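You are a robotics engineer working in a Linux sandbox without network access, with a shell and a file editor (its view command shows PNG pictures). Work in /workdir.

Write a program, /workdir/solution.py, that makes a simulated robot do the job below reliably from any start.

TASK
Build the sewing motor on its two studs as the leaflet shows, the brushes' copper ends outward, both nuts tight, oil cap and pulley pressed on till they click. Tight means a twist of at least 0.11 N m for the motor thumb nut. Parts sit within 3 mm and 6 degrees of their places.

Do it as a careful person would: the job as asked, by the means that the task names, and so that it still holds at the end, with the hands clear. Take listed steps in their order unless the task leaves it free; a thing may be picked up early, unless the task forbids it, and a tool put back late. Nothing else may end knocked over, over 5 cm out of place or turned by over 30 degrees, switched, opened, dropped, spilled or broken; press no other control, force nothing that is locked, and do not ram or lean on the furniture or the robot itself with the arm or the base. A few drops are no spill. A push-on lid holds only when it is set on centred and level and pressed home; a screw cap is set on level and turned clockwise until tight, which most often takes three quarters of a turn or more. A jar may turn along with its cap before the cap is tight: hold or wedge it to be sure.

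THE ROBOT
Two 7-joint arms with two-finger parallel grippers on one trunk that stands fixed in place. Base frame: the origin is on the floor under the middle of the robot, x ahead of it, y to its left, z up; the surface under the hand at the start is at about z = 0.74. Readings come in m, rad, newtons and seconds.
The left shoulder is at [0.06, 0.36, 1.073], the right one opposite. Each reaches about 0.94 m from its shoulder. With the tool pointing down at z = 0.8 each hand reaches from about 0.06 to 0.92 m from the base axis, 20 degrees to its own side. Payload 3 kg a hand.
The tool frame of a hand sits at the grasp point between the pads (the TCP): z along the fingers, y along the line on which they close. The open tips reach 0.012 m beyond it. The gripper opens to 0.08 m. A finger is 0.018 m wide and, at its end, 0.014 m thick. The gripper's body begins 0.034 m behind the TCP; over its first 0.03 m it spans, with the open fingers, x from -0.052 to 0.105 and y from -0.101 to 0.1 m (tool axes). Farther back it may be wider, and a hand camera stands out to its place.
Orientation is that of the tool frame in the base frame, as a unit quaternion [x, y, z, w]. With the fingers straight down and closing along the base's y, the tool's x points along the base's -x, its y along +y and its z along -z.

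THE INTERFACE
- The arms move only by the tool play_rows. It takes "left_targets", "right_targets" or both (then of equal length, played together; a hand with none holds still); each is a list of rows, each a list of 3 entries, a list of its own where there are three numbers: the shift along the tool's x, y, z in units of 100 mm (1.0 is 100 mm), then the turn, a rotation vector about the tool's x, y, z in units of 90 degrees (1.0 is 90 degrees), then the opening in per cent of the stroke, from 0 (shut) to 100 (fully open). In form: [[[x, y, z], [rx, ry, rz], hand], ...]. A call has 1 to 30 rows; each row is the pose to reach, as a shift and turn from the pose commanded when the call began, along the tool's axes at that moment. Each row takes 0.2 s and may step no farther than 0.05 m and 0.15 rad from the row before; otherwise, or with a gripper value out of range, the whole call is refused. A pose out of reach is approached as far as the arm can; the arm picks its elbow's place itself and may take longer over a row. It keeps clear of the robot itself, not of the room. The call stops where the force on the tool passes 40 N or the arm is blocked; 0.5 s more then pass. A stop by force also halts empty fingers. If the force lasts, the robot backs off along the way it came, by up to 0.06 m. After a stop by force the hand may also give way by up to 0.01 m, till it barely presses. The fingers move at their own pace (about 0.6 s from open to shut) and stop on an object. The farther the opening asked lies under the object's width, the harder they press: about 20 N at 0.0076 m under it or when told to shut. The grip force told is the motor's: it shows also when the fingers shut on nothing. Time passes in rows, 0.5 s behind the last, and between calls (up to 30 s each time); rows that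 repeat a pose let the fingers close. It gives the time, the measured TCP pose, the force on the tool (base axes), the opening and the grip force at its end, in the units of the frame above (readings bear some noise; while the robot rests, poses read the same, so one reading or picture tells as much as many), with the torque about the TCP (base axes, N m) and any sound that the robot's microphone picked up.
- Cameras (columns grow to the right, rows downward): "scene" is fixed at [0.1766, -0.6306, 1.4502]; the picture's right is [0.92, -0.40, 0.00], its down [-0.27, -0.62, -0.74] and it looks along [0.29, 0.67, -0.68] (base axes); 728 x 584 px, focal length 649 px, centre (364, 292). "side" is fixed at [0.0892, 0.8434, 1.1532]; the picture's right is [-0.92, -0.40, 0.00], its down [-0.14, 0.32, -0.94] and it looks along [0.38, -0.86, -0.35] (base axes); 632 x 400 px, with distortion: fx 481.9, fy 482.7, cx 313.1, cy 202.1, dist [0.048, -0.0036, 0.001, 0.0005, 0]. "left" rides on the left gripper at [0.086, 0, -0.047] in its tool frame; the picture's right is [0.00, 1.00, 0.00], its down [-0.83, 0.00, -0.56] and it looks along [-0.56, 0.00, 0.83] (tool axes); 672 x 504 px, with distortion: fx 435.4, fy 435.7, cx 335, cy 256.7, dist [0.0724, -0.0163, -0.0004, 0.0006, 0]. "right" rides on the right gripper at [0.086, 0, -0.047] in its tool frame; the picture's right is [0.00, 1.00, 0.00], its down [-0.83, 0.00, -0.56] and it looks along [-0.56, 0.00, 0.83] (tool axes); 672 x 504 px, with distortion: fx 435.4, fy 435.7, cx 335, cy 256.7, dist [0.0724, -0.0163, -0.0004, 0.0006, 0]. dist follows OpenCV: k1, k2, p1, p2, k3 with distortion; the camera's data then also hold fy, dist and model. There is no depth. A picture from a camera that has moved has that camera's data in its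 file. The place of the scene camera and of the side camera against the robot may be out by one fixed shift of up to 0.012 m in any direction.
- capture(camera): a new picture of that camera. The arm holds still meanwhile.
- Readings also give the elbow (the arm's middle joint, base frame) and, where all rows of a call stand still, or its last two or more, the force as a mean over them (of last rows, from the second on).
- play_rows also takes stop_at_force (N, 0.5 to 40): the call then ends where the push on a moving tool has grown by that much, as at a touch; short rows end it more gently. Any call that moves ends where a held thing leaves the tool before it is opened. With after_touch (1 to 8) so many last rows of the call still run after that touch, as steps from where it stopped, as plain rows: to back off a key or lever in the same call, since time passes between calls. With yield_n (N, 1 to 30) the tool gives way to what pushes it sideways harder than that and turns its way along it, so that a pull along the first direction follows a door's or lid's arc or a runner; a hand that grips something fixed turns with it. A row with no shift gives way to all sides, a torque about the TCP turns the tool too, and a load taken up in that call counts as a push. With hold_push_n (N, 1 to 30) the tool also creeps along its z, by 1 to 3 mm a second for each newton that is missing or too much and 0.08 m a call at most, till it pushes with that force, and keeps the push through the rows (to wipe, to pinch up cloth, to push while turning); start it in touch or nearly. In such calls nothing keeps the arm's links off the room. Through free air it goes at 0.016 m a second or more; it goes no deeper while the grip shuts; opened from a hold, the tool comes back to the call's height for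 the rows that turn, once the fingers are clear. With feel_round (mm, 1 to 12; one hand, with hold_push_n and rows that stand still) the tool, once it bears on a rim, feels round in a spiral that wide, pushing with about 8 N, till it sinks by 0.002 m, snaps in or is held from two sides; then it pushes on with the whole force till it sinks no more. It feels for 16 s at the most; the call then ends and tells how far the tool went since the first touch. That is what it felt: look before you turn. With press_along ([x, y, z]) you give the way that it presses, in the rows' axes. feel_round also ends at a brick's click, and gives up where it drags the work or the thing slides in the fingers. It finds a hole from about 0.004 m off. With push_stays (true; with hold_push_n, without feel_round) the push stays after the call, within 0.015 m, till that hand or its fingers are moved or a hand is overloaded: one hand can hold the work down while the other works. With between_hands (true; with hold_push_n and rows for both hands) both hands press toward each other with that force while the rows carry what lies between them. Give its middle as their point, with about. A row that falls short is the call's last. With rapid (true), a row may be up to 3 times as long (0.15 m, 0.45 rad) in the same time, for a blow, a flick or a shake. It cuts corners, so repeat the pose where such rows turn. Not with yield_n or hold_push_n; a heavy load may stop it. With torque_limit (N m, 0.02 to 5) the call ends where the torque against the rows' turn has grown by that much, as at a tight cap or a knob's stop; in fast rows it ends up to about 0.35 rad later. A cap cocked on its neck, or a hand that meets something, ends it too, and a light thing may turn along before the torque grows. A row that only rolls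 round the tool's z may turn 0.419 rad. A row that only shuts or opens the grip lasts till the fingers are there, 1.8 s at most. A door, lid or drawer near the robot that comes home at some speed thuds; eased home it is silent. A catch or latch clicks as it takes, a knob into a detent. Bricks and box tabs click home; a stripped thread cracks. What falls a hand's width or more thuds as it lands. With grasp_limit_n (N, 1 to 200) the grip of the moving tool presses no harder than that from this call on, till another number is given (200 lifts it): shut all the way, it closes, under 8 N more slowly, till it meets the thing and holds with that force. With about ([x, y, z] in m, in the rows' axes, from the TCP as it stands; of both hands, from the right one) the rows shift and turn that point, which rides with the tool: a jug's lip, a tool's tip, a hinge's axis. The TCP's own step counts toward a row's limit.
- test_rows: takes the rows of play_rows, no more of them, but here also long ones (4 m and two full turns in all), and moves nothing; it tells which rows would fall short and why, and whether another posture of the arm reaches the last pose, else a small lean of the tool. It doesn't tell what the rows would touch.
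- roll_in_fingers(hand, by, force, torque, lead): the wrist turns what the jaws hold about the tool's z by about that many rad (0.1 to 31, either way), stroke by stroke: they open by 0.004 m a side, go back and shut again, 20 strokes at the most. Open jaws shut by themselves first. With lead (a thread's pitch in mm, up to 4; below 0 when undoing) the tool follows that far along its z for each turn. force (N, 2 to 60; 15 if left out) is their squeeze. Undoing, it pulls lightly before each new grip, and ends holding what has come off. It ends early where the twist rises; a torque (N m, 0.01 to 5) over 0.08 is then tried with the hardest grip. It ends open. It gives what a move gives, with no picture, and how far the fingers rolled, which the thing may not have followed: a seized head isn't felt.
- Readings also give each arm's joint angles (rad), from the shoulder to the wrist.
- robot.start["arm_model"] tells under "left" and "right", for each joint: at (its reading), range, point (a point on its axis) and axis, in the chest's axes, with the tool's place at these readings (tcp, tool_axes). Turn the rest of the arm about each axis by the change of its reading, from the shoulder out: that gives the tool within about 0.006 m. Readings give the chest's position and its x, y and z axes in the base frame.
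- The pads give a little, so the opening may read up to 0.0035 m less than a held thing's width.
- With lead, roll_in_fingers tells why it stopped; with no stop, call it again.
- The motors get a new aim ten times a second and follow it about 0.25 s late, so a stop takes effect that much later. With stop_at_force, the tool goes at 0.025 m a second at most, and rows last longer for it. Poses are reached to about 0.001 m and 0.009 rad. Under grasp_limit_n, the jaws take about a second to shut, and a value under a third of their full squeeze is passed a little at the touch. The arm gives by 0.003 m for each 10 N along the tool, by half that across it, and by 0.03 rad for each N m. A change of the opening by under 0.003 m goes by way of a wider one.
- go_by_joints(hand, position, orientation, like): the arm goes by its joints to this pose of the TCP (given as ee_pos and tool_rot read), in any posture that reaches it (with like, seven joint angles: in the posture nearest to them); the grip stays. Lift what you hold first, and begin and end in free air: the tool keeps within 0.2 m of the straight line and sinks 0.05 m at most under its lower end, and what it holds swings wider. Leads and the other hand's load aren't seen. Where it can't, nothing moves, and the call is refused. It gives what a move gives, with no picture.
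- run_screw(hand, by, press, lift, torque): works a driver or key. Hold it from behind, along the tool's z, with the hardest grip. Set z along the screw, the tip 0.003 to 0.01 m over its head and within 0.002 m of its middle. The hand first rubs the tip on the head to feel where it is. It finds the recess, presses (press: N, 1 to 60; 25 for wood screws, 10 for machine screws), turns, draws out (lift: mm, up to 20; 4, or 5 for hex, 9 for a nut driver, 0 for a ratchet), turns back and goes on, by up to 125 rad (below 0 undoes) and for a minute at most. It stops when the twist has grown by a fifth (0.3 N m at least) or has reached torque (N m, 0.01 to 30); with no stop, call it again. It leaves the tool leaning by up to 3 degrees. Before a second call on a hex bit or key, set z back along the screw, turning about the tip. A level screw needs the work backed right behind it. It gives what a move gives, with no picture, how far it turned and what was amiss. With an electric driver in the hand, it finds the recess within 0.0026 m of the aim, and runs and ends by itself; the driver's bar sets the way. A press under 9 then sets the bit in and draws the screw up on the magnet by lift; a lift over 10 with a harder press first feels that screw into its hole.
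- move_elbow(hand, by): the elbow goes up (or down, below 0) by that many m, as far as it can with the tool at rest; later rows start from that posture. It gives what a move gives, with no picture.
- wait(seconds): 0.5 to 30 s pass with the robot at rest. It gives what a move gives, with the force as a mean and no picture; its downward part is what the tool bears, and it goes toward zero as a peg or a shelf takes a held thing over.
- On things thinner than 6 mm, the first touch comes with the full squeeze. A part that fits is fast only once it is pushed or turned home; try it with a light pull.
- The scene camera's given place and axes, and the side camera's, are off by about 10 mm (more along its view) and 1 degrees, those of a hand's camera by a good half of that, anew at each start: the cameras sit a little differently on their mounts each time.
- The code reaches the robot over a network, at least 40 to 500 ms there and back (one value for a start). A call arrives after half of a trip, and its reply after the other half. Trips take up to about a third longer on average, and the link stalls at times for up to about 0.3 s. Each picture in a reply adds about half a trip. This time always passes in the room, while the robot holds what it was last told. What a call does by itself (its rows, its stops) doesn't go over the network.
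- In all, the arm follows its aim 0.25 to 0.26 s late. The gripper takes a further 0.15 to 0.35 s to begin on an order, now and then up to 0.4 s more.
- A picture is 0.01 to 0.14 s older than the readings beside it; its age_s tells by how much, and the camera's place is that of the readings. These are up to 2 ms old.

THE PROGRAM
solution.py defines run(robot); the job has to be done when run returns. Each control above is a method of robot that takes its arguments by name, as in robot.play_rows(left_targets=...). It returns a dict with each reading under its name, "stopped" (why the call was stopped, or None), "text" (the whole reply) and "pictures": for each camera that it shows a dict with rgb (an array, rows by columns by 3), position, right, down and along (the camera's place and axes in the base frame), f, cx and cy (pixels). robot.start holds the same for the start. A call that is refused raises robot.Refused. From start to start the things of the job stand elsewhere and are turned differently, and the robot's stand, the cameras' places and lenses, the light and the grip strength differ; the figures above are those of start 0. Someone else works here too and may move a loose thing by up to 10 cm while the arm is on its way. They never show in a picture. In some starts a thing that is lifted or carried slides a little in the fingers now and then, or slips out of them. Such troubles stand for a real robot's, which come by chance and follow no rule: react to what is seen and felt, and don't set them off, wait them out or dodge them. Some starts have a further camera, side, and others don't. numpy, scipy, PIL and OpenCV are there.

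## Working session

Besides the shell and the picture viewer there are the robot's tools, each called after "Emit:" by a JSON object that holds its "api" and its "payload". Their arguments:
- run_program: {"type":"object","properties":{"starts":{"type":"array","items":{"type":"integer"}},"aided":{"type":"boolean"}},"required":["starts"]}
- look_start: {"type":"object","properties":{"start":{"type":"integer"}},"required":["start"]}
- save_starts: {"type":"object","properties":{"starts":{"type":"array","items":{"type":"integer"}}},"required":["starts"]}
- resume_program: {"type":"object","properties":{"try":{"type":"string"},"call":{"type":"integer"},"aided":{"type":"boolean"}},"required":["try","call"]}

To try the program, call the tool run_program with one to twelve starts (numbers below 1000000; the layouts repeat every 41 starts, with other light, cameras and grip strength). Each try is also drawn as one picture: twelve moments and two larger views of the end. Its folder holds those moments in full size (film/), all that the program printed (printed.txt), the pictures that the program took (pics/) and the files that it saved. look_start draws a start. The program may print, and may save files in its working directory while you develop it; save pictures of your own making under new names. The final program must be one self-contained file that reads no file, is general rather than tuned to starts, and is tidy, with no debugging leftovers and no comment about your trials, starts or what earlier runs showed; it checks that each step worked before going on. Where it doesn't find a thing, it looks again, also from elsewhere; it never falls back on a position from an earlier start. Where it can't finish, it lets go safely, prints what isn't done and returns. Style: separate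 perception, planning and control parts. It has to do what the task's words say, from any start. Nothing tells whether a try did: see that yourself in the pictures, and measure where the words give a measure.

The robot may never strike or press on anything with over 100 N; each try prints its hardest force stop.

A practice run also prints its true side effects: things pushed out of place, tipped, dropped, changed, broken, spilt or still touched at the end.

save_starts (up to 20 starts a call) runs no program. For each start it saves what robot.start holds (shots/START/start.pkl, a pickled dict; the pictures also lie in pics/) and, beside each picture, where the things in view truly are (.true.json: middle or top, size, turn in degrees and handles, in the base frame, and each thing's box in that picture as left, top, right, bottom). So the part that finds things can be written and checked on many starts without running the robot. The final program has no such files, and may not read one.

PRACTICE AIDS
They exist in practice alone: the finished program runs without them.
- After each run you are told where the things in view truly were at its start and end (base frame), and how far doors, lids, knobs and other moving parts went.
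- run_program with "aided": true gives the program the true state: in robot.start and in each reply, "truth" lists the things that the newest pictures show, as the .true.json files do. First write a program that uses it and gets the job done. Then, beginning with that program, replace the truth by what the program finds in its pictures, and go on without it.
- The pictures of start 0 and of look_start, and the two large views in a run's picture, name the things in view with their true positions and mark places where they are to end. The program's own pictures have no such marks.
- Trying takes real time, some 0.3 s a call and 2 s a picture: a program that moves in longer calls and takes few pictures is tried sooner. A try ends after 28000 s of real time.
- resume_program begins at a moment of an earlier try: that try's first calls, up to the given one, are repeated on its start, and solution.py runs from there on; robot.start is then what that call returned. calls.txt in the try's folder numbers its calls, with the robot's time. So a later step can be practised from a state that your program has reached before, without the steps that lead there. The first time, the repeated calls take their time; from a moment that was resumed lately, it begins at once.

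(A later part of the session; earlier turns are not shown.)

View /tmp/m.png

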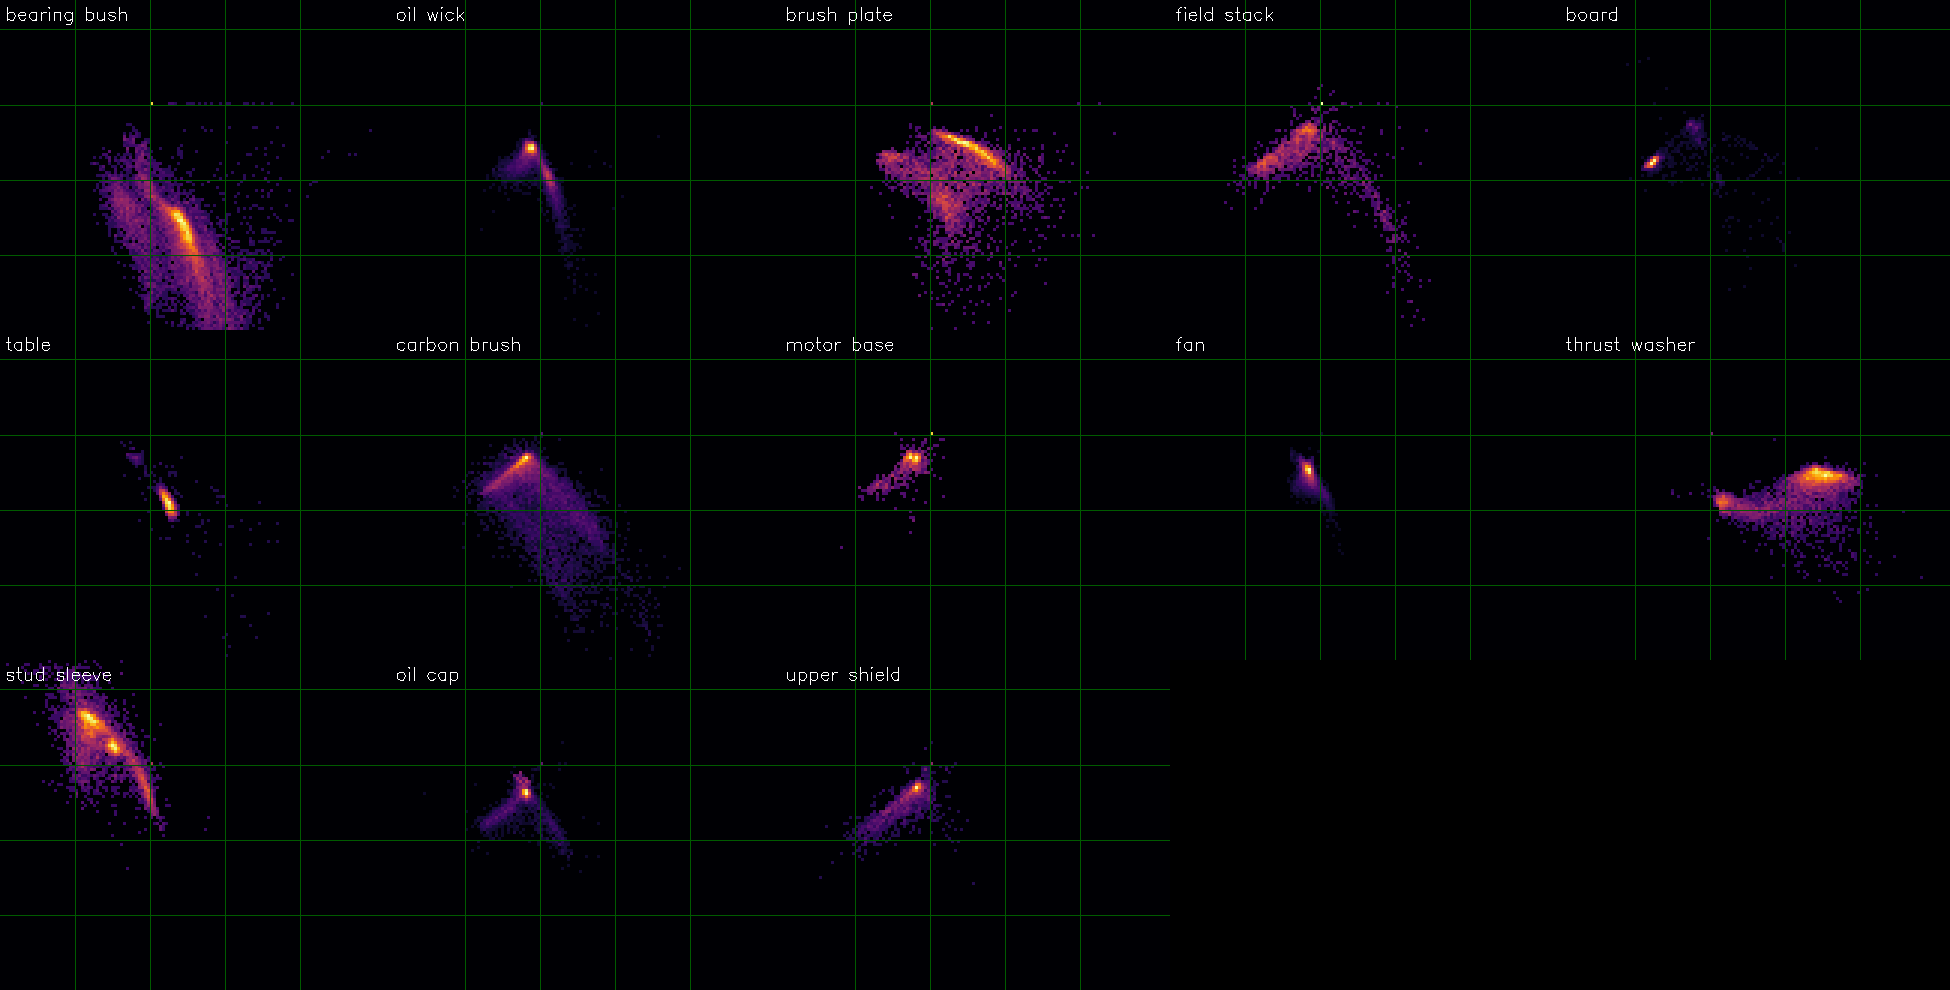

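```bash
cd /workdir; ls; wc -l src/*.py dev/*.py; cat src/a_head.py src/b_geom.py src/c_kit.py
```

```text
dev
pics
runs
shots
solution.py
src
start0
    19 src/a_head.py
   228 src/b_geom.py
   116 src/c_kit.py
   188 src/d_view.py
   113 src/e1_calib.py
   116 src/e2_find.py
    99 src/f_kin.py
    95 src/g_room.py
    86 src/h_route.py
   101 src/k_arm.py
     4 dev/all.py
    76 dev/ba.py
    16 dev/cal1.py
    60 dev/cal2.py
    16 dev/cal3.py
    36 dev/cal4.py
    12 dev/dat.py
    60 dev/dims.py
    12 dev/dims2.py
     2 dev/head.py
    49 dev/lib0.py
    10 dev/lib1.py
    48 dev/lib2.py
    23 dev/mock0.py
    11 dev/mont.py
    37 dev/p0.py
    16 dev/reach.py
     7 dev/sh.py
    40 dev/shapes0.py
    21 dev/stats.py
    27 dev/t1.py
    14 dev/t2.py
    33 dev/t3.py
    11 dev/t4.py
    13 dev/t5.py
    14 dev/t6.py
    27 dev/t7.py
    19 dev/tool.py
    16 dev/tr.py
  1891 total
"""Builds the sewing motor on its two studs, in the order of the leaflet.

Sections: geometry (frames and part shapes), perception (pictures, finding and measuring parts),
planning (reach and clearance), control (arm moves) and the job itself.
Lengths are in metres; the part drawings are in millimetres.
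"""
import functools
import itertools

import cv2
import numpy as np
from scipy import ndimage
from scipy.spatial.transform import Rotation

MM = 0.001
DEG = np.pi / 180
TABLE_Z = 0.740
BOARD_Z = 0.752
X, Y, Z = np.eye(3)


# ======================================================================================
# Geometry: frames
# ======================================================================================

def unit(v):
    v = np.asarray(v, float)
    return v / np.maximum(np.linalg.norm(v, axis=-1, keepdims=True), 1e-12)


def turn(vector):
    return Rotation.from_rotvec(vector).as_matrix()


def turn_vector(R):
    return Rotation.from_matrix(R).as_rotvec()


def frame(p=(0, 0, 0), R=None):
    T = np.eye(4)
    T[:3, 3] = p
    if R is not None:
        T[:3, :3] = R
    return T


def upright(p, yaw=0.0):
    return frame(p, turn(Z * yaw))


def inverse(T):
    return frame(-T[:3, :3].T @ T[:3, 3], T[:3, :3].T)


def apply(T, points):
    return np.asarray(points) @ T[:3, :3].T + T[:3, 3]


def shifted(T, by):
    return frame(T[:3, 3] + by, T[:3, :3])


def nudged(T, step):
    """T after a shift step[:3] and a turn step[3:] about its own origin, both in the outer axes."""
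    return frame(T[:3, 3] + step[:3], turn(step[3:]) @ T[:3, :3])


def gap_between(A, B):
    """Distance and angle between two frames."""
    return (np.linalg.norm(A[:3, 3] - B[:3, 3]), np.linalg.norm(turn_vector(A[:3, :3].T @ B[:3, :3])))


def yaw_of(T):
    return np.arctan2(T[1, 0], T[0, 0])


def tilt_of(T):
    return np.arccos(np.clip(T[2, 2], -1, 1))


def wrap(angle, period=2 * np.pi):
    return (angle + period / 2) % period - period / 2


def swing(a, b):
    """The smallest turn that takes direction a to direction b."""
    a, b = unit(a), unit(b)
    axis = np.cross(a, b)
    if np.linalg.norm(axis) < 1e-9 and a @ b < 0:
        return turn(np.pi * unit(np.cross(a, X if abs(a[0]) < 0.9 else Y)))
    return turn(unit(axis) * np.arctan2(np.linalg.norm(axis), a @ b))


def in_polygon(polygon, x, y):
    inside = np.zeros(np.shape(x), bool)
    for (x0, y0), (x1, y1) in zip(polygon, np.roll(polygon, -1, axis=0)):
        if y0 != y1:
            inside ^= ((y0 > y) != (y1 > y)) & (x < x0 + (y - y0) * (x1 - x0) / (y1 - y0))
    return inside


# ======================================================================================
# Geometry: solids, drawn in millimetres
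# ======================================================================================

def line_edge(a, b, pitch=1.5):
    """Points along a straight edge, each with its direction (n x 6)."""
    a, b = np.array(a, float), np.array(b, float)
    n = max(2, int(np.linalg.norm(b - a) / pitch))
    return np.c_[a + np.outer((np.arange(n) + 0.5) / n, b - a), np.tile(unit(b - a), (n, 1))]


def ring_edge(radius, z, at=(0, 0), pitch=1.5):
    n = max(20, int(2 * np.pi * radius / pitch))
    a = (np.arange(n) + 0.5) * 2 * np.pi / n
    return np.c_[at[0] + radius * np.cos(a), at[1] + radius * np.sin(a), np.full(n, z), -np.sin(a), np.cos(a), 0 * a]


def limb_edges(a, b, at, eye):
    """The two outlines, seen from eye, of the cone between the profile points a and b (radius, z)."""
    (r0, z0), (r1, z1) = a, b
    if abs(z1 - z0) < 2:
        return []
    d = eye[:2] - at
    cosine = (r0 + (r1 - r0) * (eye[2] - z0) / (z1 - z0)) / max(np.linalg.norm(d), 1e-9)
    if abs(cosine) >= 1:
        return []
    angles = np.arctan2(d[1], d[0]) + np.arccos(cosine) * np.array([1, -1])
    return [line_edge([at[0] + r0 * np.cos(t), at[1] + r0 * np.sin(t), z0],
                      [at[0] + r1 * np.cos(t), at[1] + r1 * np.sin(t), z1]) for t in angles]


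class Lathe:
    """A closed profile of (radius, z) points turned about a vertical axis; a third entry marks a smooth corner."""

    plain = False

    def __init__(self, profile, at=(0, 0)):
        self.profile = np.array([p[:2] for p in profile], float)
        self.at = np.array(at, float)
        self.rings = [ring_edge(p[0], p[1], at) for p in profile if len(p) == 2 and p[0] > 0]

    def edges(self, eye):
        out = list(self.rings)
        for a, b in zip(self.profile, self.profile[1:]):
            if b[1] > a[1] and max(a[0], b[0]) > 0:
                out += limb_edges(a, b, self.at, eye)
        return out

    def inside(self, P):
        return in_polygon(self.profile, np.hypot(P[:, 0] - self.at[0], P[:, 1] - self.at[1]), P[:, 2])


class Block:
    """A box, with its corners cut off by a round wall if radius is given, and with bores (x, y, radius, depth).

    A plain one only fills space and shows no edges.
    """

    def __init__(self, x, y, z, radius=None, bores=(), plain=False):
        self.x, self.y, self.z, self.radius, self.bores, self.plain = x, y, z, radius, bores, plain
        edges = []
        for h in z:
            edges += [line_edge([x[0], v, h], [x[1], v, h]) for v in y]
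            edges += [line_edge([u, y[0], h], [u, y[1], h]) for u in x]
        corners = list(itertools.product(x, y))
        if radius:
            edges += [ring_edge(radius, h) for h in z]
            corners += [(s * np.sqrt(radius ** 2 - v * v), v) for v in y for s in (1, -1) if abs(v) < radius]
            corners += [(u, s * np.sqrt(radius ** 2 - u * u)) for u in x for s in (1, -1) if abs(u) < radius]
        edges += [line_edge([u, v, z[0]], [u, v, z[1]]) for u, v in corners]
        for u, v, r, depth in bores:
            edges += [ring_edge(r, z[1], (u, v)), ring_edge(r, z[1] - depth, (u, v))]
        self.fixed = self.within_outline(np.vstack(edges))

    def within_outline(self, E):
        return E[self.in_outline(E, 0.01)]

    def in_outline(self, P, margin=0.0):
        ok = np.ones(len(P), bool)
        for k, (low, high) in enumerate((self.x, self.y, self.z)):
            ok &= (P[:, k] > low - margin) & (P[:, k] < high + margin)
        if self.radius:
            ok &= np.hypot(P[:, 0], P[:, 1]) < self.radius + margin
        return ok

    def edges(self, eye):
        limbs = limb_edges((self.radius, self.z[0]), (self.radius, self.z[1]), np.zeros(2), eye) if self.radius else []
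        return [self.fixed] + [self.within_outline(E) for E in limbs]

    def inside(self, P):
        ok = self.in_outline(P)
        for u, v, r, depth in self.bores:
            ok &= (np.hypot(P[:, 0] - u, P[:, 1] - v) > r) | (P[:, 2] < self.z[1] - depth)
        return ok


class Shape:
    """A part: solids in its own frame. It tells which of its edges a camera sees."""

    SIGHT_STEPS = np.r_[0.4, 0.8, np.cumsum(np.linspace(0.6, 3.5, 64)) + 0.8]

    def __init__(self, *solids):
        self.solids = solids
        self.points = np.vstack([E[:, :3] for s in solids for E in s.edges(np.array([0, 0, 1e6]))]) * MM
        self.low, self.high = self.points.min(0), self.points.max(0)
        self.middle = (self.low + self.high) / 2
        self.radius = np.linalg.norm(self.points - self.middle, axis=1).max()
        self._sketches = {}

    def skin(self):
        """Points spread over the surface, some 3 mm apart."""
        axes = [np.arange(low + 0.3 * MM, high, 3 * MM) for low, high in zip(self.low, self.high)]
        grid = np.stack(np.meshgrid(*axes, indexing="ij"), -1)
        solid = self.inside(grid.reshape(-1, 3)).reshape(grid.shape[:3])
        return np.vstack([self.points[::2], grid[solid & ~ndimage.binary_erosion(solid)]])

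    def inside(self, points):
        near = np.flatnonzero(np.all((points > self.low) & (points < self.high), axis=1))
        out = np.zeros(len(points), bool)
        P = points[near] / MM
        for solid in self.solids:
            out[near] |= solid.inside(P)
        return out

    def hides(self, points, eye):
        """For each point, whether this shape stands between it and the eye (own frame)."""
        ways = unit(eye - points)
        skip = np.maximum(0, np.sum((self.middle - points) * ways, axis=1) - self.radius)
        steps = skip[:, None] + self.SIGHT_STEPS[self.SIGHT_STEPS * MM < 2 * self.radius] * MM
        probes = points[:, None] + steps[..., None] * ways[:, None]
        return self.inside(probes.reshape(-1, 3)).reshape(steps.shape).any(axis=1)

    def seen_edges(self, eye):
        E = np.vstack([E for solid in self.solids if not solid.plain for E in solid.edges(eye / MM)])
        E[:, :3] *= MM
        return E[~self.hides(E[:, :3], eye)]

    def sketch(self, eye):
        """Some of the edges seen from about where eye is; cheap enough to try many poses."""
        way = np.round(6 * unit(eye - self.middle))
        key = tuple(way)
        if key not in self._sketches:
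            edges = self.seen_edges(self.middle + 0.3 * unit(way + 0.01))
            self._sketches[key] = edges[np.linspace(0, len(edges) - 1, min(len(edges), 140)).astype(int)]
        return self._sketches[key]


# ======================================================================================
# The hand, the bench and the parts
# ======================================================================================

FULL_OPENING = 0.08
BOARD_HALF = np.array([0.153, 0.399])
BOARD_GREEN = np.array([80, 120, 80])
LEAFLET_HALF, LEAFLET_LEAN, LEAFLET_TOP = 0.2125, 22 * DEG, 1.02
BIN_FRONT, BIN_TOP = 0.05, 0.83
STUD = 26.5


def hand_boxes(opening):
    """The hand as boxes in its tool frame (n x 2 x 3); the first three are a finger, and y counts both ways."""
    h = opening / 2 / MM
    return MM * np.array([[(-9.5, h, -5), (9.5, h + 14.5, 12.2)],
                          [(-10.5, h, -14), (10.5, h + 20.5, -5)],
                          [(-12, h, -34), (12, h + 26, -14)],
                          [(-23, 0, -90), (23, 104, -32)],
                          [(-55, 0, -85), (-23, 19, -42)],
                          [(78, 0, -95), (108, 17, -50)],
                          [(60, 0, -95), (114, 17, -60)],
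                          [(23, 0, -105), (60, 9, -74)],
                          [(-39, 0, -110), (39, 39, -86)],
                          [(-52, 0, -200), (52, 52, -104)]])


def box_corners(boxes):
    picks = np.array(list(itertools.product((0, 1), repeat=3)))
    corners = np.where(picks, boxes[:, None, 1], boxes[:, None, 0]).reshape(-1, 3)
    return np.vstack([corners, corners * [1, -1, 1]])


def housing(z, x=(-35, 35), bores=(), inset=0.0):
    """A slice of the motor's outline: a disc with two flats."""
    return Block(x, (inset - 26.9, 26.9 - inset), z, 33.9 - inset, bores)


def cheeks(z, gap, hole=None):
    return [housing(z, sorted((s * gap, s * 35)), [(s * STUD, 0, hole, z[1] - z[0])] if hole else []) for s in (1, -1)]


def bores(middle, depth):
    return [(0, 0, middle, depth), (STUD, 0, 3.15, depth), (-STUD, 0, 3.15, depth)]


def tube(outer, inner, height):
    return Lathe([(inner, 0), (outer, 0), (outer, height), (inner, height)])


def brush_holder(s):
    return ([Block(sorted((t * 3.8, t * 5.8)), sorted((s * 9.8, s * 27)), (2.7, 6.7)) for t in (1, -1)]
            + [Block((-3.8, 3.8), sorted((s * 25.3, s * 27)), (2.7, 6.7)),
               Block((-3.8, 3.8), sorted((s * 9.8, s * 11.2)), (2.7, 5.2))])


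def coil(s):
    return [Block(sorted((t * 8, t * 14)), sorted((s * 16, s * 22)), (41.5, 47.5), plain=True) for t in (1, -1)] + [
        Block((-8, 8), sorted((s * 19.5, s * 24.5)), (41.5, 47.5), plain=True)]


UP, DOWN = np.eye(3), turn(Y * np.pi)
ON_X, ON_X_TOO, ON_Y = turn(Y * np.pi / 2), turn(Y * -np.pi / 2), turn(X * -np.pi / 2)


class Kind:
    """A sort of part: its shape and colours, the ways it may lie, and the turn after which it looks the same."""

    def __init__(self, name, solids, colours, rests=(UP,), period=0.0):
        self.name, self.shape, self.colours, self.rests, self.period = name, Shape(*solids), colours, rests, period


BASE = Kind("motor base", [Block((-54.3, 54.3), (-44.3, 44.3), (0.3, 21.6)), housing((21.6, 31.6), bores=[(0, 0, 8.5, 6.1)]),
                           *cheeks((31.6, 41.8), 19.2),
                           *[Lathe([(0, 41.8), (2.4, 41.8), (2.4, 144.8, 0), (1.6, 146), (0, 146)], (x, 0))
                             for x in (STUD, -STUD)]], ["dark", "steel"], period=np.pi)
BUSH = Kind("bearing bush", [Lathe([(3.4, 0), (7.95, 0, 0), (7.95, 0.5), (7.95, 12.9), (7, 14), (4.85, 14), (3.9, 11.8)])],
            ["bronze"], (UP, DOWN, ON_X))
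WICK = Kind("oil wick", [tube(14, 8.5, 6.8)], ["cream"])
PLATE = Kind("brush plate", [housing((0, 2.7), bores=[(0, 0, 9.4, 2.7)]), *cheeks((2.7, 15.9), 19.1, 3),
                             *brush_holder(1), *brush_holder(-1)], ["resin", "brass"], (UP, DOWN), np.pi)
BRUSH = Kind("carbon brush", [Block((-2.9, 2.9), (5.2, 7.9), (0, 11.8)), Block((-2.9, 2.9), (-5.3, 5.2), (0, 11.8)),
                              Block((-2.9, 2.9), (-7.8, -5.3), (3.3, 11.8))], ["dark"], (UP, ON_X, ON_X_TOO, DOWN), 2 * np.pi)
FIELD = Kind("field stack", [housing((0, 41.5), bores=bores(18.3, 41.5)), *coil(1), *coil(-1)], ["dark", "copper"],
             (UP, ON_Y), np.pi)
ARMATURE = Kind("armature", [Lathe([(0, 0), (1.9, 0), (3.1, 1.5, 0), (3.1, 12), (5.2, 12), (7.8, 18.9), (7.8, 30), (15.4, 34, 0),
                                    (16.9, 38), (16.9, 67), (13.3, 73.2, 0), (5.4, 75), (5.4, 78), (3.1, 78), (3.1, 120.5, 0),
                                    (1.9, 122), (0, 122)])], ["dark", "steel", "copper"], (ON_X,))
FAN = Kind("fan", [Lathe([(3.4, 0), (19.8, 0, 0), (19.8, 0.9), (6.45, 0.9, 0), (6.45, 8.5), (3.4, 8.5)])], ["cream"], (UP, DOWN))
WASHER = Kind("thrust washer", [tube(7.95, 3.4, 3.5)], ["red"])
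SHIELD = Kind("upper shield", [housing((19.2, 24.6), bores=bores(8.7, 5.4), inset=0.3), *cheeks((0, 19.2), 20.8)], ["dark"],
              (UP, DOWN), np.pi)
CAP = Kind("oil cap", [Lathe([(15.4, 0), (16.9, 0), (16.9, 7.5), (16, 10), (4, 10), (4, 8.5), (15.4, 8.5)])], ["steel"], (UP, DOWN))
SLEEVE = Kind("stud sleeve", [tube(5.85, 2.85, 9.9)], ["blue"], (UP, ON_X))
NUT = Kind("thumb nut", [Lathe([(2.7, 0), (6, 0), (6, 6), (9, 6), (9, 14), (2.7, 14)])], ["brass"], (UP, DOWN, ON_X))
PULLEY = Kind("pulley", [Lathe([(0, 8, 0), (3.3, 8, 0), (3.3, 0), (11, 0), (11, 2), (7, 6), (7, 8.5, 0), (11, 12.7), (11, 15.7), (0, 15.7)])],
              ["steel"], (UP, DOWN, ON_X))
STAND = Kind("armature stand", [Lathe([(3.8, 0), (20, 0), (20, 14), (3.8, 14)])], ["wood"])

# What sits on the board's own pegs: where, and how high its underside is (board frame, mm).
PEGS = [(FAN, (-15, -125, 6)), (WASHER, (-15, -195, 9)), (WICK, (-95, 186, 6)), (WICK, (-95, -186, 6)),
        (SLEEVE, (-95, -250, 4)), (SLEEVE, (-95, -310, 4)), (STAND, (40, 255, 0))]
LOOSE = [FIELD, PLATE, SHIELD, ARMATURE, CAP, PULLEY, NUT, NUT, BUSH, BUSH, BRUSH, BRUSH]


class Part:
    """One thing of a kind, with its pose in the base frame."""

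    def __init__(self, kind, pose):
        self.kind, self.shape, self.pose = kind, kind.shape, pose

    @property
    def middle(self):
        return apply(self.pose, self.shape.middle)
```

```bash
cd /workdir; cat src/d_view.py src/e1_calib.py
```

```text
# ======================================================================================
# Perception: pictures and edge fitting
# ======================================================================================

CAMERA_PITCH = np.arctan2(0.5618, 0.8273)
CAMERA_MOUNT = frame([0.086, 0, -0.047], turn(Y * -CAMERA_PITCH) @ turn(Z * np.pi / 2))


class Camera:
    """A hand camera: where it sits in the tool frame, and the gains that take out its colour cast."""

    def __init__(self, side):
        self.side = side
        self.mount = CAMERA_MOUNT
        self.balance = np.ones(3)


class View:
    """One picture from a hand camera, with its lens and the tool pose it was taken from."""

    SECTORS = 8

    def __init__(self, picture, camera, tcp, opening):
        self.rgb = np.asarray(picture["rgb"])
        self.camera, self.opening = camera, opening
        axes = Rotation.from_matrix(np.array([picture["right"], picture["down"], picture["along"]], float).T)
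        self.read_tool = frame(tcp, axes.as_matrix() @ CAMERA_MOUNT[:3, :3].T)
        self.tool = self.read_tool
        self.focal = np.array([picture["f"], picture.get("fy", picture["f"])])
        self.centre = np.array([picture["cx"], picture["cy"]])
        self.dist = np.array(picture.get("dist", np.zeros(5)), float)
        self.mask_fingers()

    def mask_fingers(self):
        """Marks as usable all of the picture but its rim and the fingers."""
        self.usable = np.zeros(self.rgb.shape[:2], np.uint8)
        self.usable[4:-3, 3:-3] = 1
        for corners in box_corners(hand_boxes(self.opening)[:3]).reshape(-1, 8, 3):
            hull = cv2.convexHull(self.project(corners, self.camera.mount).astype(np.int32))
            cv2.fillConvexPoly(self.usable, hull, 0)

    @property
    def pose(self):
        """The camera's frame: x right, y down, z along."""
        return self.tool @ self.camera.mount

    @property
    def eye(self):
        return self.pose[:3, 3]

    def project(self, points, pose=None):
        P = apply(inverse(self.pose if pose is None else pose), points)
        x, y = np.moveaxis(np.clip(P[..., :2] / np.maximum(P[..., 2:], 1e-3), -1.5, 1.5), -1, 0)
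        k1, k2, p1, p2, k3 = self.dist
        r2 = x * x + y * y
        gain = 1 + r2 * (k1 + r2 * (k2 + r2 * k3))
        return np.stack([x * gain + 2 * p1 * x * y + p2 * (r2 + 2 * x * x),
                         y * gain + 2 * p2 * x * y + p1 * (r2 + 2 * y * y)], -1) * self.focal + self.centre

    def on_plane(self, pixels, z):
        K = np.array([[self.focal[0], 0, self.centre[0]], [0, self.focal[1], self.centre[1]], [0, 0, 1]])
        flat = cv2.undistortPoints(np.array(pixels, float).reshape(-1, 1, 2), K, self.dist).reshape(-1, 2)
        rays = np.c_[flat, np.ones(len(flat))] @ self.pose[:3, :3].T
        return self.eye + rays * ((z - self.eye[2]) / np.minimum(rays[:, 2:], -1e-3))

    def scale_at(self, point):
        """Pixels per metre."""
        return self.focal[0] / max((point - self.eye) @ self.pose[:3, 2], 0.02)

    @staticmethod
    def sample(image, pixels):
        pixels = np.asarray(pixels, np.float32)
        flat = pixels.reshape(-1, 2)
        padded = np.zeros((max(1, -(-len(flat) // 256)) * 256, 2), np.float32)
        padded[:len(flat)] = flat
        out = cv2.remap(image, padded.reshape(-1, 256, 2), None, cv2.INTER_LINEAR)
        return out.reshape((-1,) + image.shape[2:])[:len(flat)].reshape(pixels.shape[:-1] + image.shape[2:])

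    def shows(self, pixels):
        return self.sample(self.usable, pixels) > 0

    def tints(self, pixels):
        """The colours at these pixels as log(red / green), log(blue / green) and log(green)."""
        r, g, b = np.log(self.sample(self.rgb, pixels) * self.camera.balance + 6).T
        return np.c_[r - g, b - g, g]

    def slopes(self):
        """How the colour changes along the rows and down the columns; about 1 at a plain edge."""
        smooth = cv2.GaussianBlur(self.rgb.astype(np.float32), (0, 0), 0.7)
        scale = 0.045 * (cv2.GaussianBlur(smooth.mean(2), (0, 0), 6) + 45)[..., None]
        return [cv2.Scharr(smooth, cv2.CV_32F, *d) / (32 * scale) for d in ((1, 0), (0, 1))]

    def edge_strength(self, pixels, normals):
        gx, gy = (self.sample(g, pixels) for g in self.slopes)
        nx, ny = normals[..., :1], normals[..., 1:]
        across = np.sum((gx * nx + gy * ny) ** 2, -1)
        along = np.sum((gy * nx - gx * ny) ** 2, -1)
        return np.sqrt(np.maximum(across - 2 * along, 0) / 3)

    def edge_maps(self):
        """For each direction of an edge's normal: how surely such an edge runs near each pixel (0 to 255)."""
        gx, gy = self.slopes
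        xx, xy, yy = ((a * b).sum(2) for a, b in ((gx, gx), (gx, gy), (gy, gy)))
        maps = []
        for angle in np.arange(self.SECTORS) * np.pi / self.SECTORS:
            c, s = np.float32(np.cos(angle)), np.float32(np.sin(angle))
            across = c * c * xx + 2 * c * s * xy + s * s * yy
            strength = np.sqrt(np.maximum(3 * across - 2 * (xx + yy), 0) / 3)
            maps.append(cv2.GaussianBlur(np.clip(strength - 0.2, 0, 1), (0, 0), 1.0) * 255)
        return np.array(maps, np.uint8)


class Outline:
    """The edges of a shape that one view should show, and where the picture has them."""

    def __init__(self, view, edges):
        self.view = view
        self.points, self.ways = edges[:, :3], edges[:, 3:]

    @classmethod
    def of(cls, view, shape, pose, screens=(), most=500):
        """Leaves out what the picture doesn't hold and what the parts in screens hide."""
        edges = shape.seen_edges(apply(inverse(pose), view.eye))
        edges = edges[view.shows(view.project(apply(pose, edges[:, :3])))]
        edges = edges[::1 + len(edges) // most]
        for other in screens:
            to_other = inverse(other.pose)
            edges = edges[~other.shape.hides(apply(to_other @ pose, edges[:, :3]), apply(to_other, view.eye))]
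        return cls(view, edges)

    def placed(self, pose):
        pixels, ahead = self.view.project(apply(pose, [self.points, self.points + 1e-4 * self.ways]))
        ways = unit(ahead - pixels)
        return pixels, np.c_[-ways[:, 1], ways[:, 0]]

    def slide(self, pose, reach):
        """The shift within reach pixels that lays the outline best on the picture's edges, and its merit."""
        pixels, normals = self.placed(pose)
        maps = self.view.edge_maps
        sectors = np.round(np.arctan2(normals[:, 1], normals[:, 0]) / np.pi * len(maps)).astype(int) % len(maps)
        total = np.zeros((2 * reach + 1, 2 * reach + 1), np.uint32)
        for sector, (u, v) in zip(sectors, np.round(pixels).astype(int) - reach):
            window = maps[sector, max(v, 0):max(v + len(total), 0), max(u, 0):max(u + len(total), 0)]
            total[max(-v, 0):, max(-u, 0):][:window.shape[0], :window.shape[1]] += window
        v, u = np.unravel_index(total.argmax(), total.shape)
        return np.array([u, v]) - reach, total.max() / (255 * max(len(pixels), 1))

    def match(self, pose, reach):
        """For each edge point: its normal, how far along it the picture's edge lies (pixels), and a weight."""
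        pixels, normals = self.placed(pose)
        steps = np.arange(-reach - 1, reach + 1.01, 0.5)
        S = self.view.edge_strength(pixels[:, None] + steps[:, None] * normals[:, None], normals[:, None])
        peak = (S[:, 1:-1] >= S[:, :-2]) & (S[:, 1:-1] > S[:, 2:])
        merit = peak * S[:, 1:-1] / (S[:, 1:-1] + 1) * np.exp(-(steps[1:-1] / reach) ** 2)
        rows, k = np.arange(len(S)), merit.argmax(1) + 1
        before, best, after = S[rows, k - 1], S[rows, k], S[rows, k + 1]
        misses = steps[k] + 0.25 * np.clip((before - after) / np.minimum(before - 2 * best + after, -1e-6), -1, 1)
        return normals, misses, np.clip(best - 0.25, 0, 1) * (merit.max(1) > 0)

    def pulls(self, pose, normals):
        """The edge points in the base frame, and how far each goes along its normal per metre that it shifts."""
        points = apply(pose, self.points)
        pixels = self.view.project(points + 1e-6 * np.vstack([np.eye(3), [0, 0, 0]])[:, None])
        return points, np.sum((pixels[:3] - pixels[3]) * normals, -1).T / 1e-6

    def support(self, pose):
        """For each edge point, how well the picture bears it out (0 to 1)."""
        _, misses, weights = self.match(pose, 2)
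        return weights * np.exp(-(misses / 1.2) ** 2)


def leverage(points, pulls, centre, axes=np.eye(3)):
    """How edge points answer to a shift and a turn about centre, both told in axes (n x 6)."""
    return np.c_[pulls @ axes, np.cross(points - centre, pulls) @ axes]


def robust_step(misses, weights, slopes, scale, prior, offset):
    """One Gauss-Newton step that plays down stray edges; prior is each unknown's spread about -offset."""
    step = np.zeros(slopes.shape[1])
    for _ in range(3):
        w = weights / (1 + ((misses - slopes @ step) / scale) ** 2) ** 2
        normal = slopes.T @ (slopes * w[:, None]) + np.diag(1 / prior ** 2)
        step = np.linalg.solve(normal, slopes.T @ (w * misses) - offset / prior ** 2)
    return step


# ======================================================================================
# Perception: the board, and how the cameras sit
# ======================================================================================

def top_view(view, origin, half, pitch, z):
    """The picture laid out on the level z round origin (rows along its x): colours, and where it is known."""
    x, y = np.meshgrid(*[np.arange(-h, h + pitch / 2, pitch) for h in half], indexing="ij")
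    pixels = view.project(apply(frame([*origin[:2, 3], z], origin[:3, :3]), np.stack([x, y, 0 * x], -1)))
    return view.sample(view.rgb, pixels).astype(np.float32), view.shows(pixels)


def is_green(rgb):
    r, g, b = np.moveaxis(np.asarray(rgb, np.float32), -1, 0)
    return (g > 1.12 * r + 2) & (g > 1.08 * b + 2)


def balance_colours(views):
    """Sets each camera's gains so that the board has its own green."""
    for camera in {view.camera for view in views}:
        pixels = np.vstack([view.rgb[::4, ::4].reshape(-1, 3) for view in views if view.camera is camera])
        camera.balance = BOARD_GREEN / np.median(pixels[is_green(pixels)], axis=0)


def find_strip(views, marks, around, half, z, size, merit_of, yaws):
    """Where a rectangle of that size stands out best in a map of the pixels that marks picks: (merit, pose)."""
    pitch, half = 0.003, np.array(half)
    tops = [top_view(view, around, half, pitch, z) for view in views]
    votes = np.sign(sum(known * (2.0 * marks(rgb) - 1) for rgb, known in tops)).astype(np.float32)
    cells, middle = np.round(np.array(size) / pitch / 2).astype(int) * 2 + 1, (np.array(votes.shape) - 1) / 2
    best = -np.inf, None
    for yaw in yaws:
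        warp = cv2.getRotationMatrix2D(tuple(middle[::-1]), -yaw / DEG, 1)
        merit = merit_of(cv2.blur(cv2.warpAffine(votes, warp, votes.shape[::-1]), tuple(cells[::-1]),
                                  borderType=cv2.BORDER_CONSTANT))
        if merit.max() > best[0]:
            offset = (np.array(np.unravel_index(merit.argmax(), merit.shape)) - middle) * pitch
            best = merit.max(), upright([*around[:2, 3], z], yaw_of(around) + yaw) @ frame([*offset, 0])
    return best


def find_board(views):
    """The board's pose, from its green face."""
    merit, pose = find_strip(views, is_green, frame([0.55, 0, 0]), (0.51, 0.9), BOARD_Z, 2 * BOARD_HALF - 0.008,
                             lambda inside: inside, np.arange(-15, 16) * DEG)
    if merit < 0.45:
        raise Trouble("the board isn't in sight")
    return pose


def find_leaflet(views, board):
    """The middle of the leaflet's foot, where its paper meets the table; None if it isn't clear."""
    def is_paper(rgb):
        return (rgb[..., 0] < 1.4 * rgb[..., 2]) & (rgb[..., 0] > 0.9 * rgb[..., 1]) & (rgb.min(-1) > 45)

    merit, pose = find_strip(views, is_paper, board @ frame(X * (BOARD_HALF[0] + 0.06)), (0.15, 0.48), TABLE_Z,
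                             (0.009, 2 * LEAFLET_HALF), lambda paper: paper - np.roll(paper, 3, axis=0),
                             np.arange(-15, 15.1, 0.5) * DEG)
    return pose @ frame(X * -0.0045) if merit > 0.9 else None


def finger_edges(opening):
    """The straight edges that a hand camera sees of its own fingers, in the tool frame."""
    h = opening / 2 / MM
    lines = [((h + 1.5, 9.7), (h + 8.5, 9.7)), ((h + 9.6, -2), (h + 9.6, 8)), ((h + 14.45, -2), (h + 14.45, 8))]
    edges = np.vstack([line_edge((8.8, s * a[0], a[1]), (8.8, s * b[0], b[1]), 0.8) for a, b in lines for s in (1, -1)])
    return edges * [MM, MM, MM, 1, 1, 1]


def calibrate(views, things):
    """Finds how the cameras sit on the hands and where the upright things stand, from many views of them."""
    cameras = list({view.camera.side: view.camera for view in views}.values())
    prior = np.r_[np.tile([8 * MM] * 3 + [1 * DEG] * 3, len(cameras)), np.tile([0.05, 0.05, 0.3], len(things)),
                  np.full(3 * len(views), 0.1 * MM)]
    first_thing, first_view = 6 * len(cameras), 6 * len(cameras) + 3 * len(things)
    offset = np.zeros(len(prior))

    def equations(k, outline, pose, reach):
        view = outline.view
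        if reach > 10:
            normals = outline.placed(pose)[1]
            shift, merit = outline.slide(pose, reach)
            misses, weights = normals @ shift, np.full(len(normals), merit ** 2)
        else:
            normals, misses, weights = outline.match(pose, reach)
        points, pulls = outline.pulls(pose, normals)
        slopes = np.zeros((len(points), len(prior)))
        slopes[:, 6 * cameras.index(view.camera):][:, :6] = -leverage(points, pulls, view.eye, view.tool[:3, :3])
        if k is not None:
            slopes[:, first_thing + 3 * k:][:, :3] = leverage(points, pulls, pose[:3, 3])[:, [0, 1, 5]]
            slopes[:, first_view + 3 * views.index(view):][:, :3] = -pulls
        return misses, weights, slopes

    for stage, reach in enumerate((40, 12, 5, 3, 3, 2, 2, 2)):
        if stage in (0, 2, 5):
            for view in views:
                view.mask_fingers()
            outlines = [(k, Outline.of(view, thing.shape, thing.pose, [t for t in things if t is not thing]))
                        for view in views for k, thing in enumerate(things)]
        rows = [equations(k, outline, things[k].pose, reach) for k, outline in outlines
                if len(outline.points) > (150 if reach > 10 else 20)]
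        if stage > 3:
            rows += [equations(None, Outline(view, finger_edges(view.opening)), view.tool, 2 * reach) for view in views]
        step = robust_step(*map(np.concatenate, zip(*rows)), max(1.0, reach / 2), prior, offset)
        offset += step
        for k, camera in enumerate(cameras):
            camera.mount = nudged(camera.mount, step[6 * k:6 * k + 6])
        for k, thing in enumerate(things):
            x, y, yaw = step[first_thing + 3 * k:][:3]
            thing.pose = nudged(thing.pose, np.array([x, y, 0, 0, 0, yaw]))
        for k, view in enumerate(views):
            view.tool = shifted(view.tool, step[first_view + 3 * k:][:3])
```

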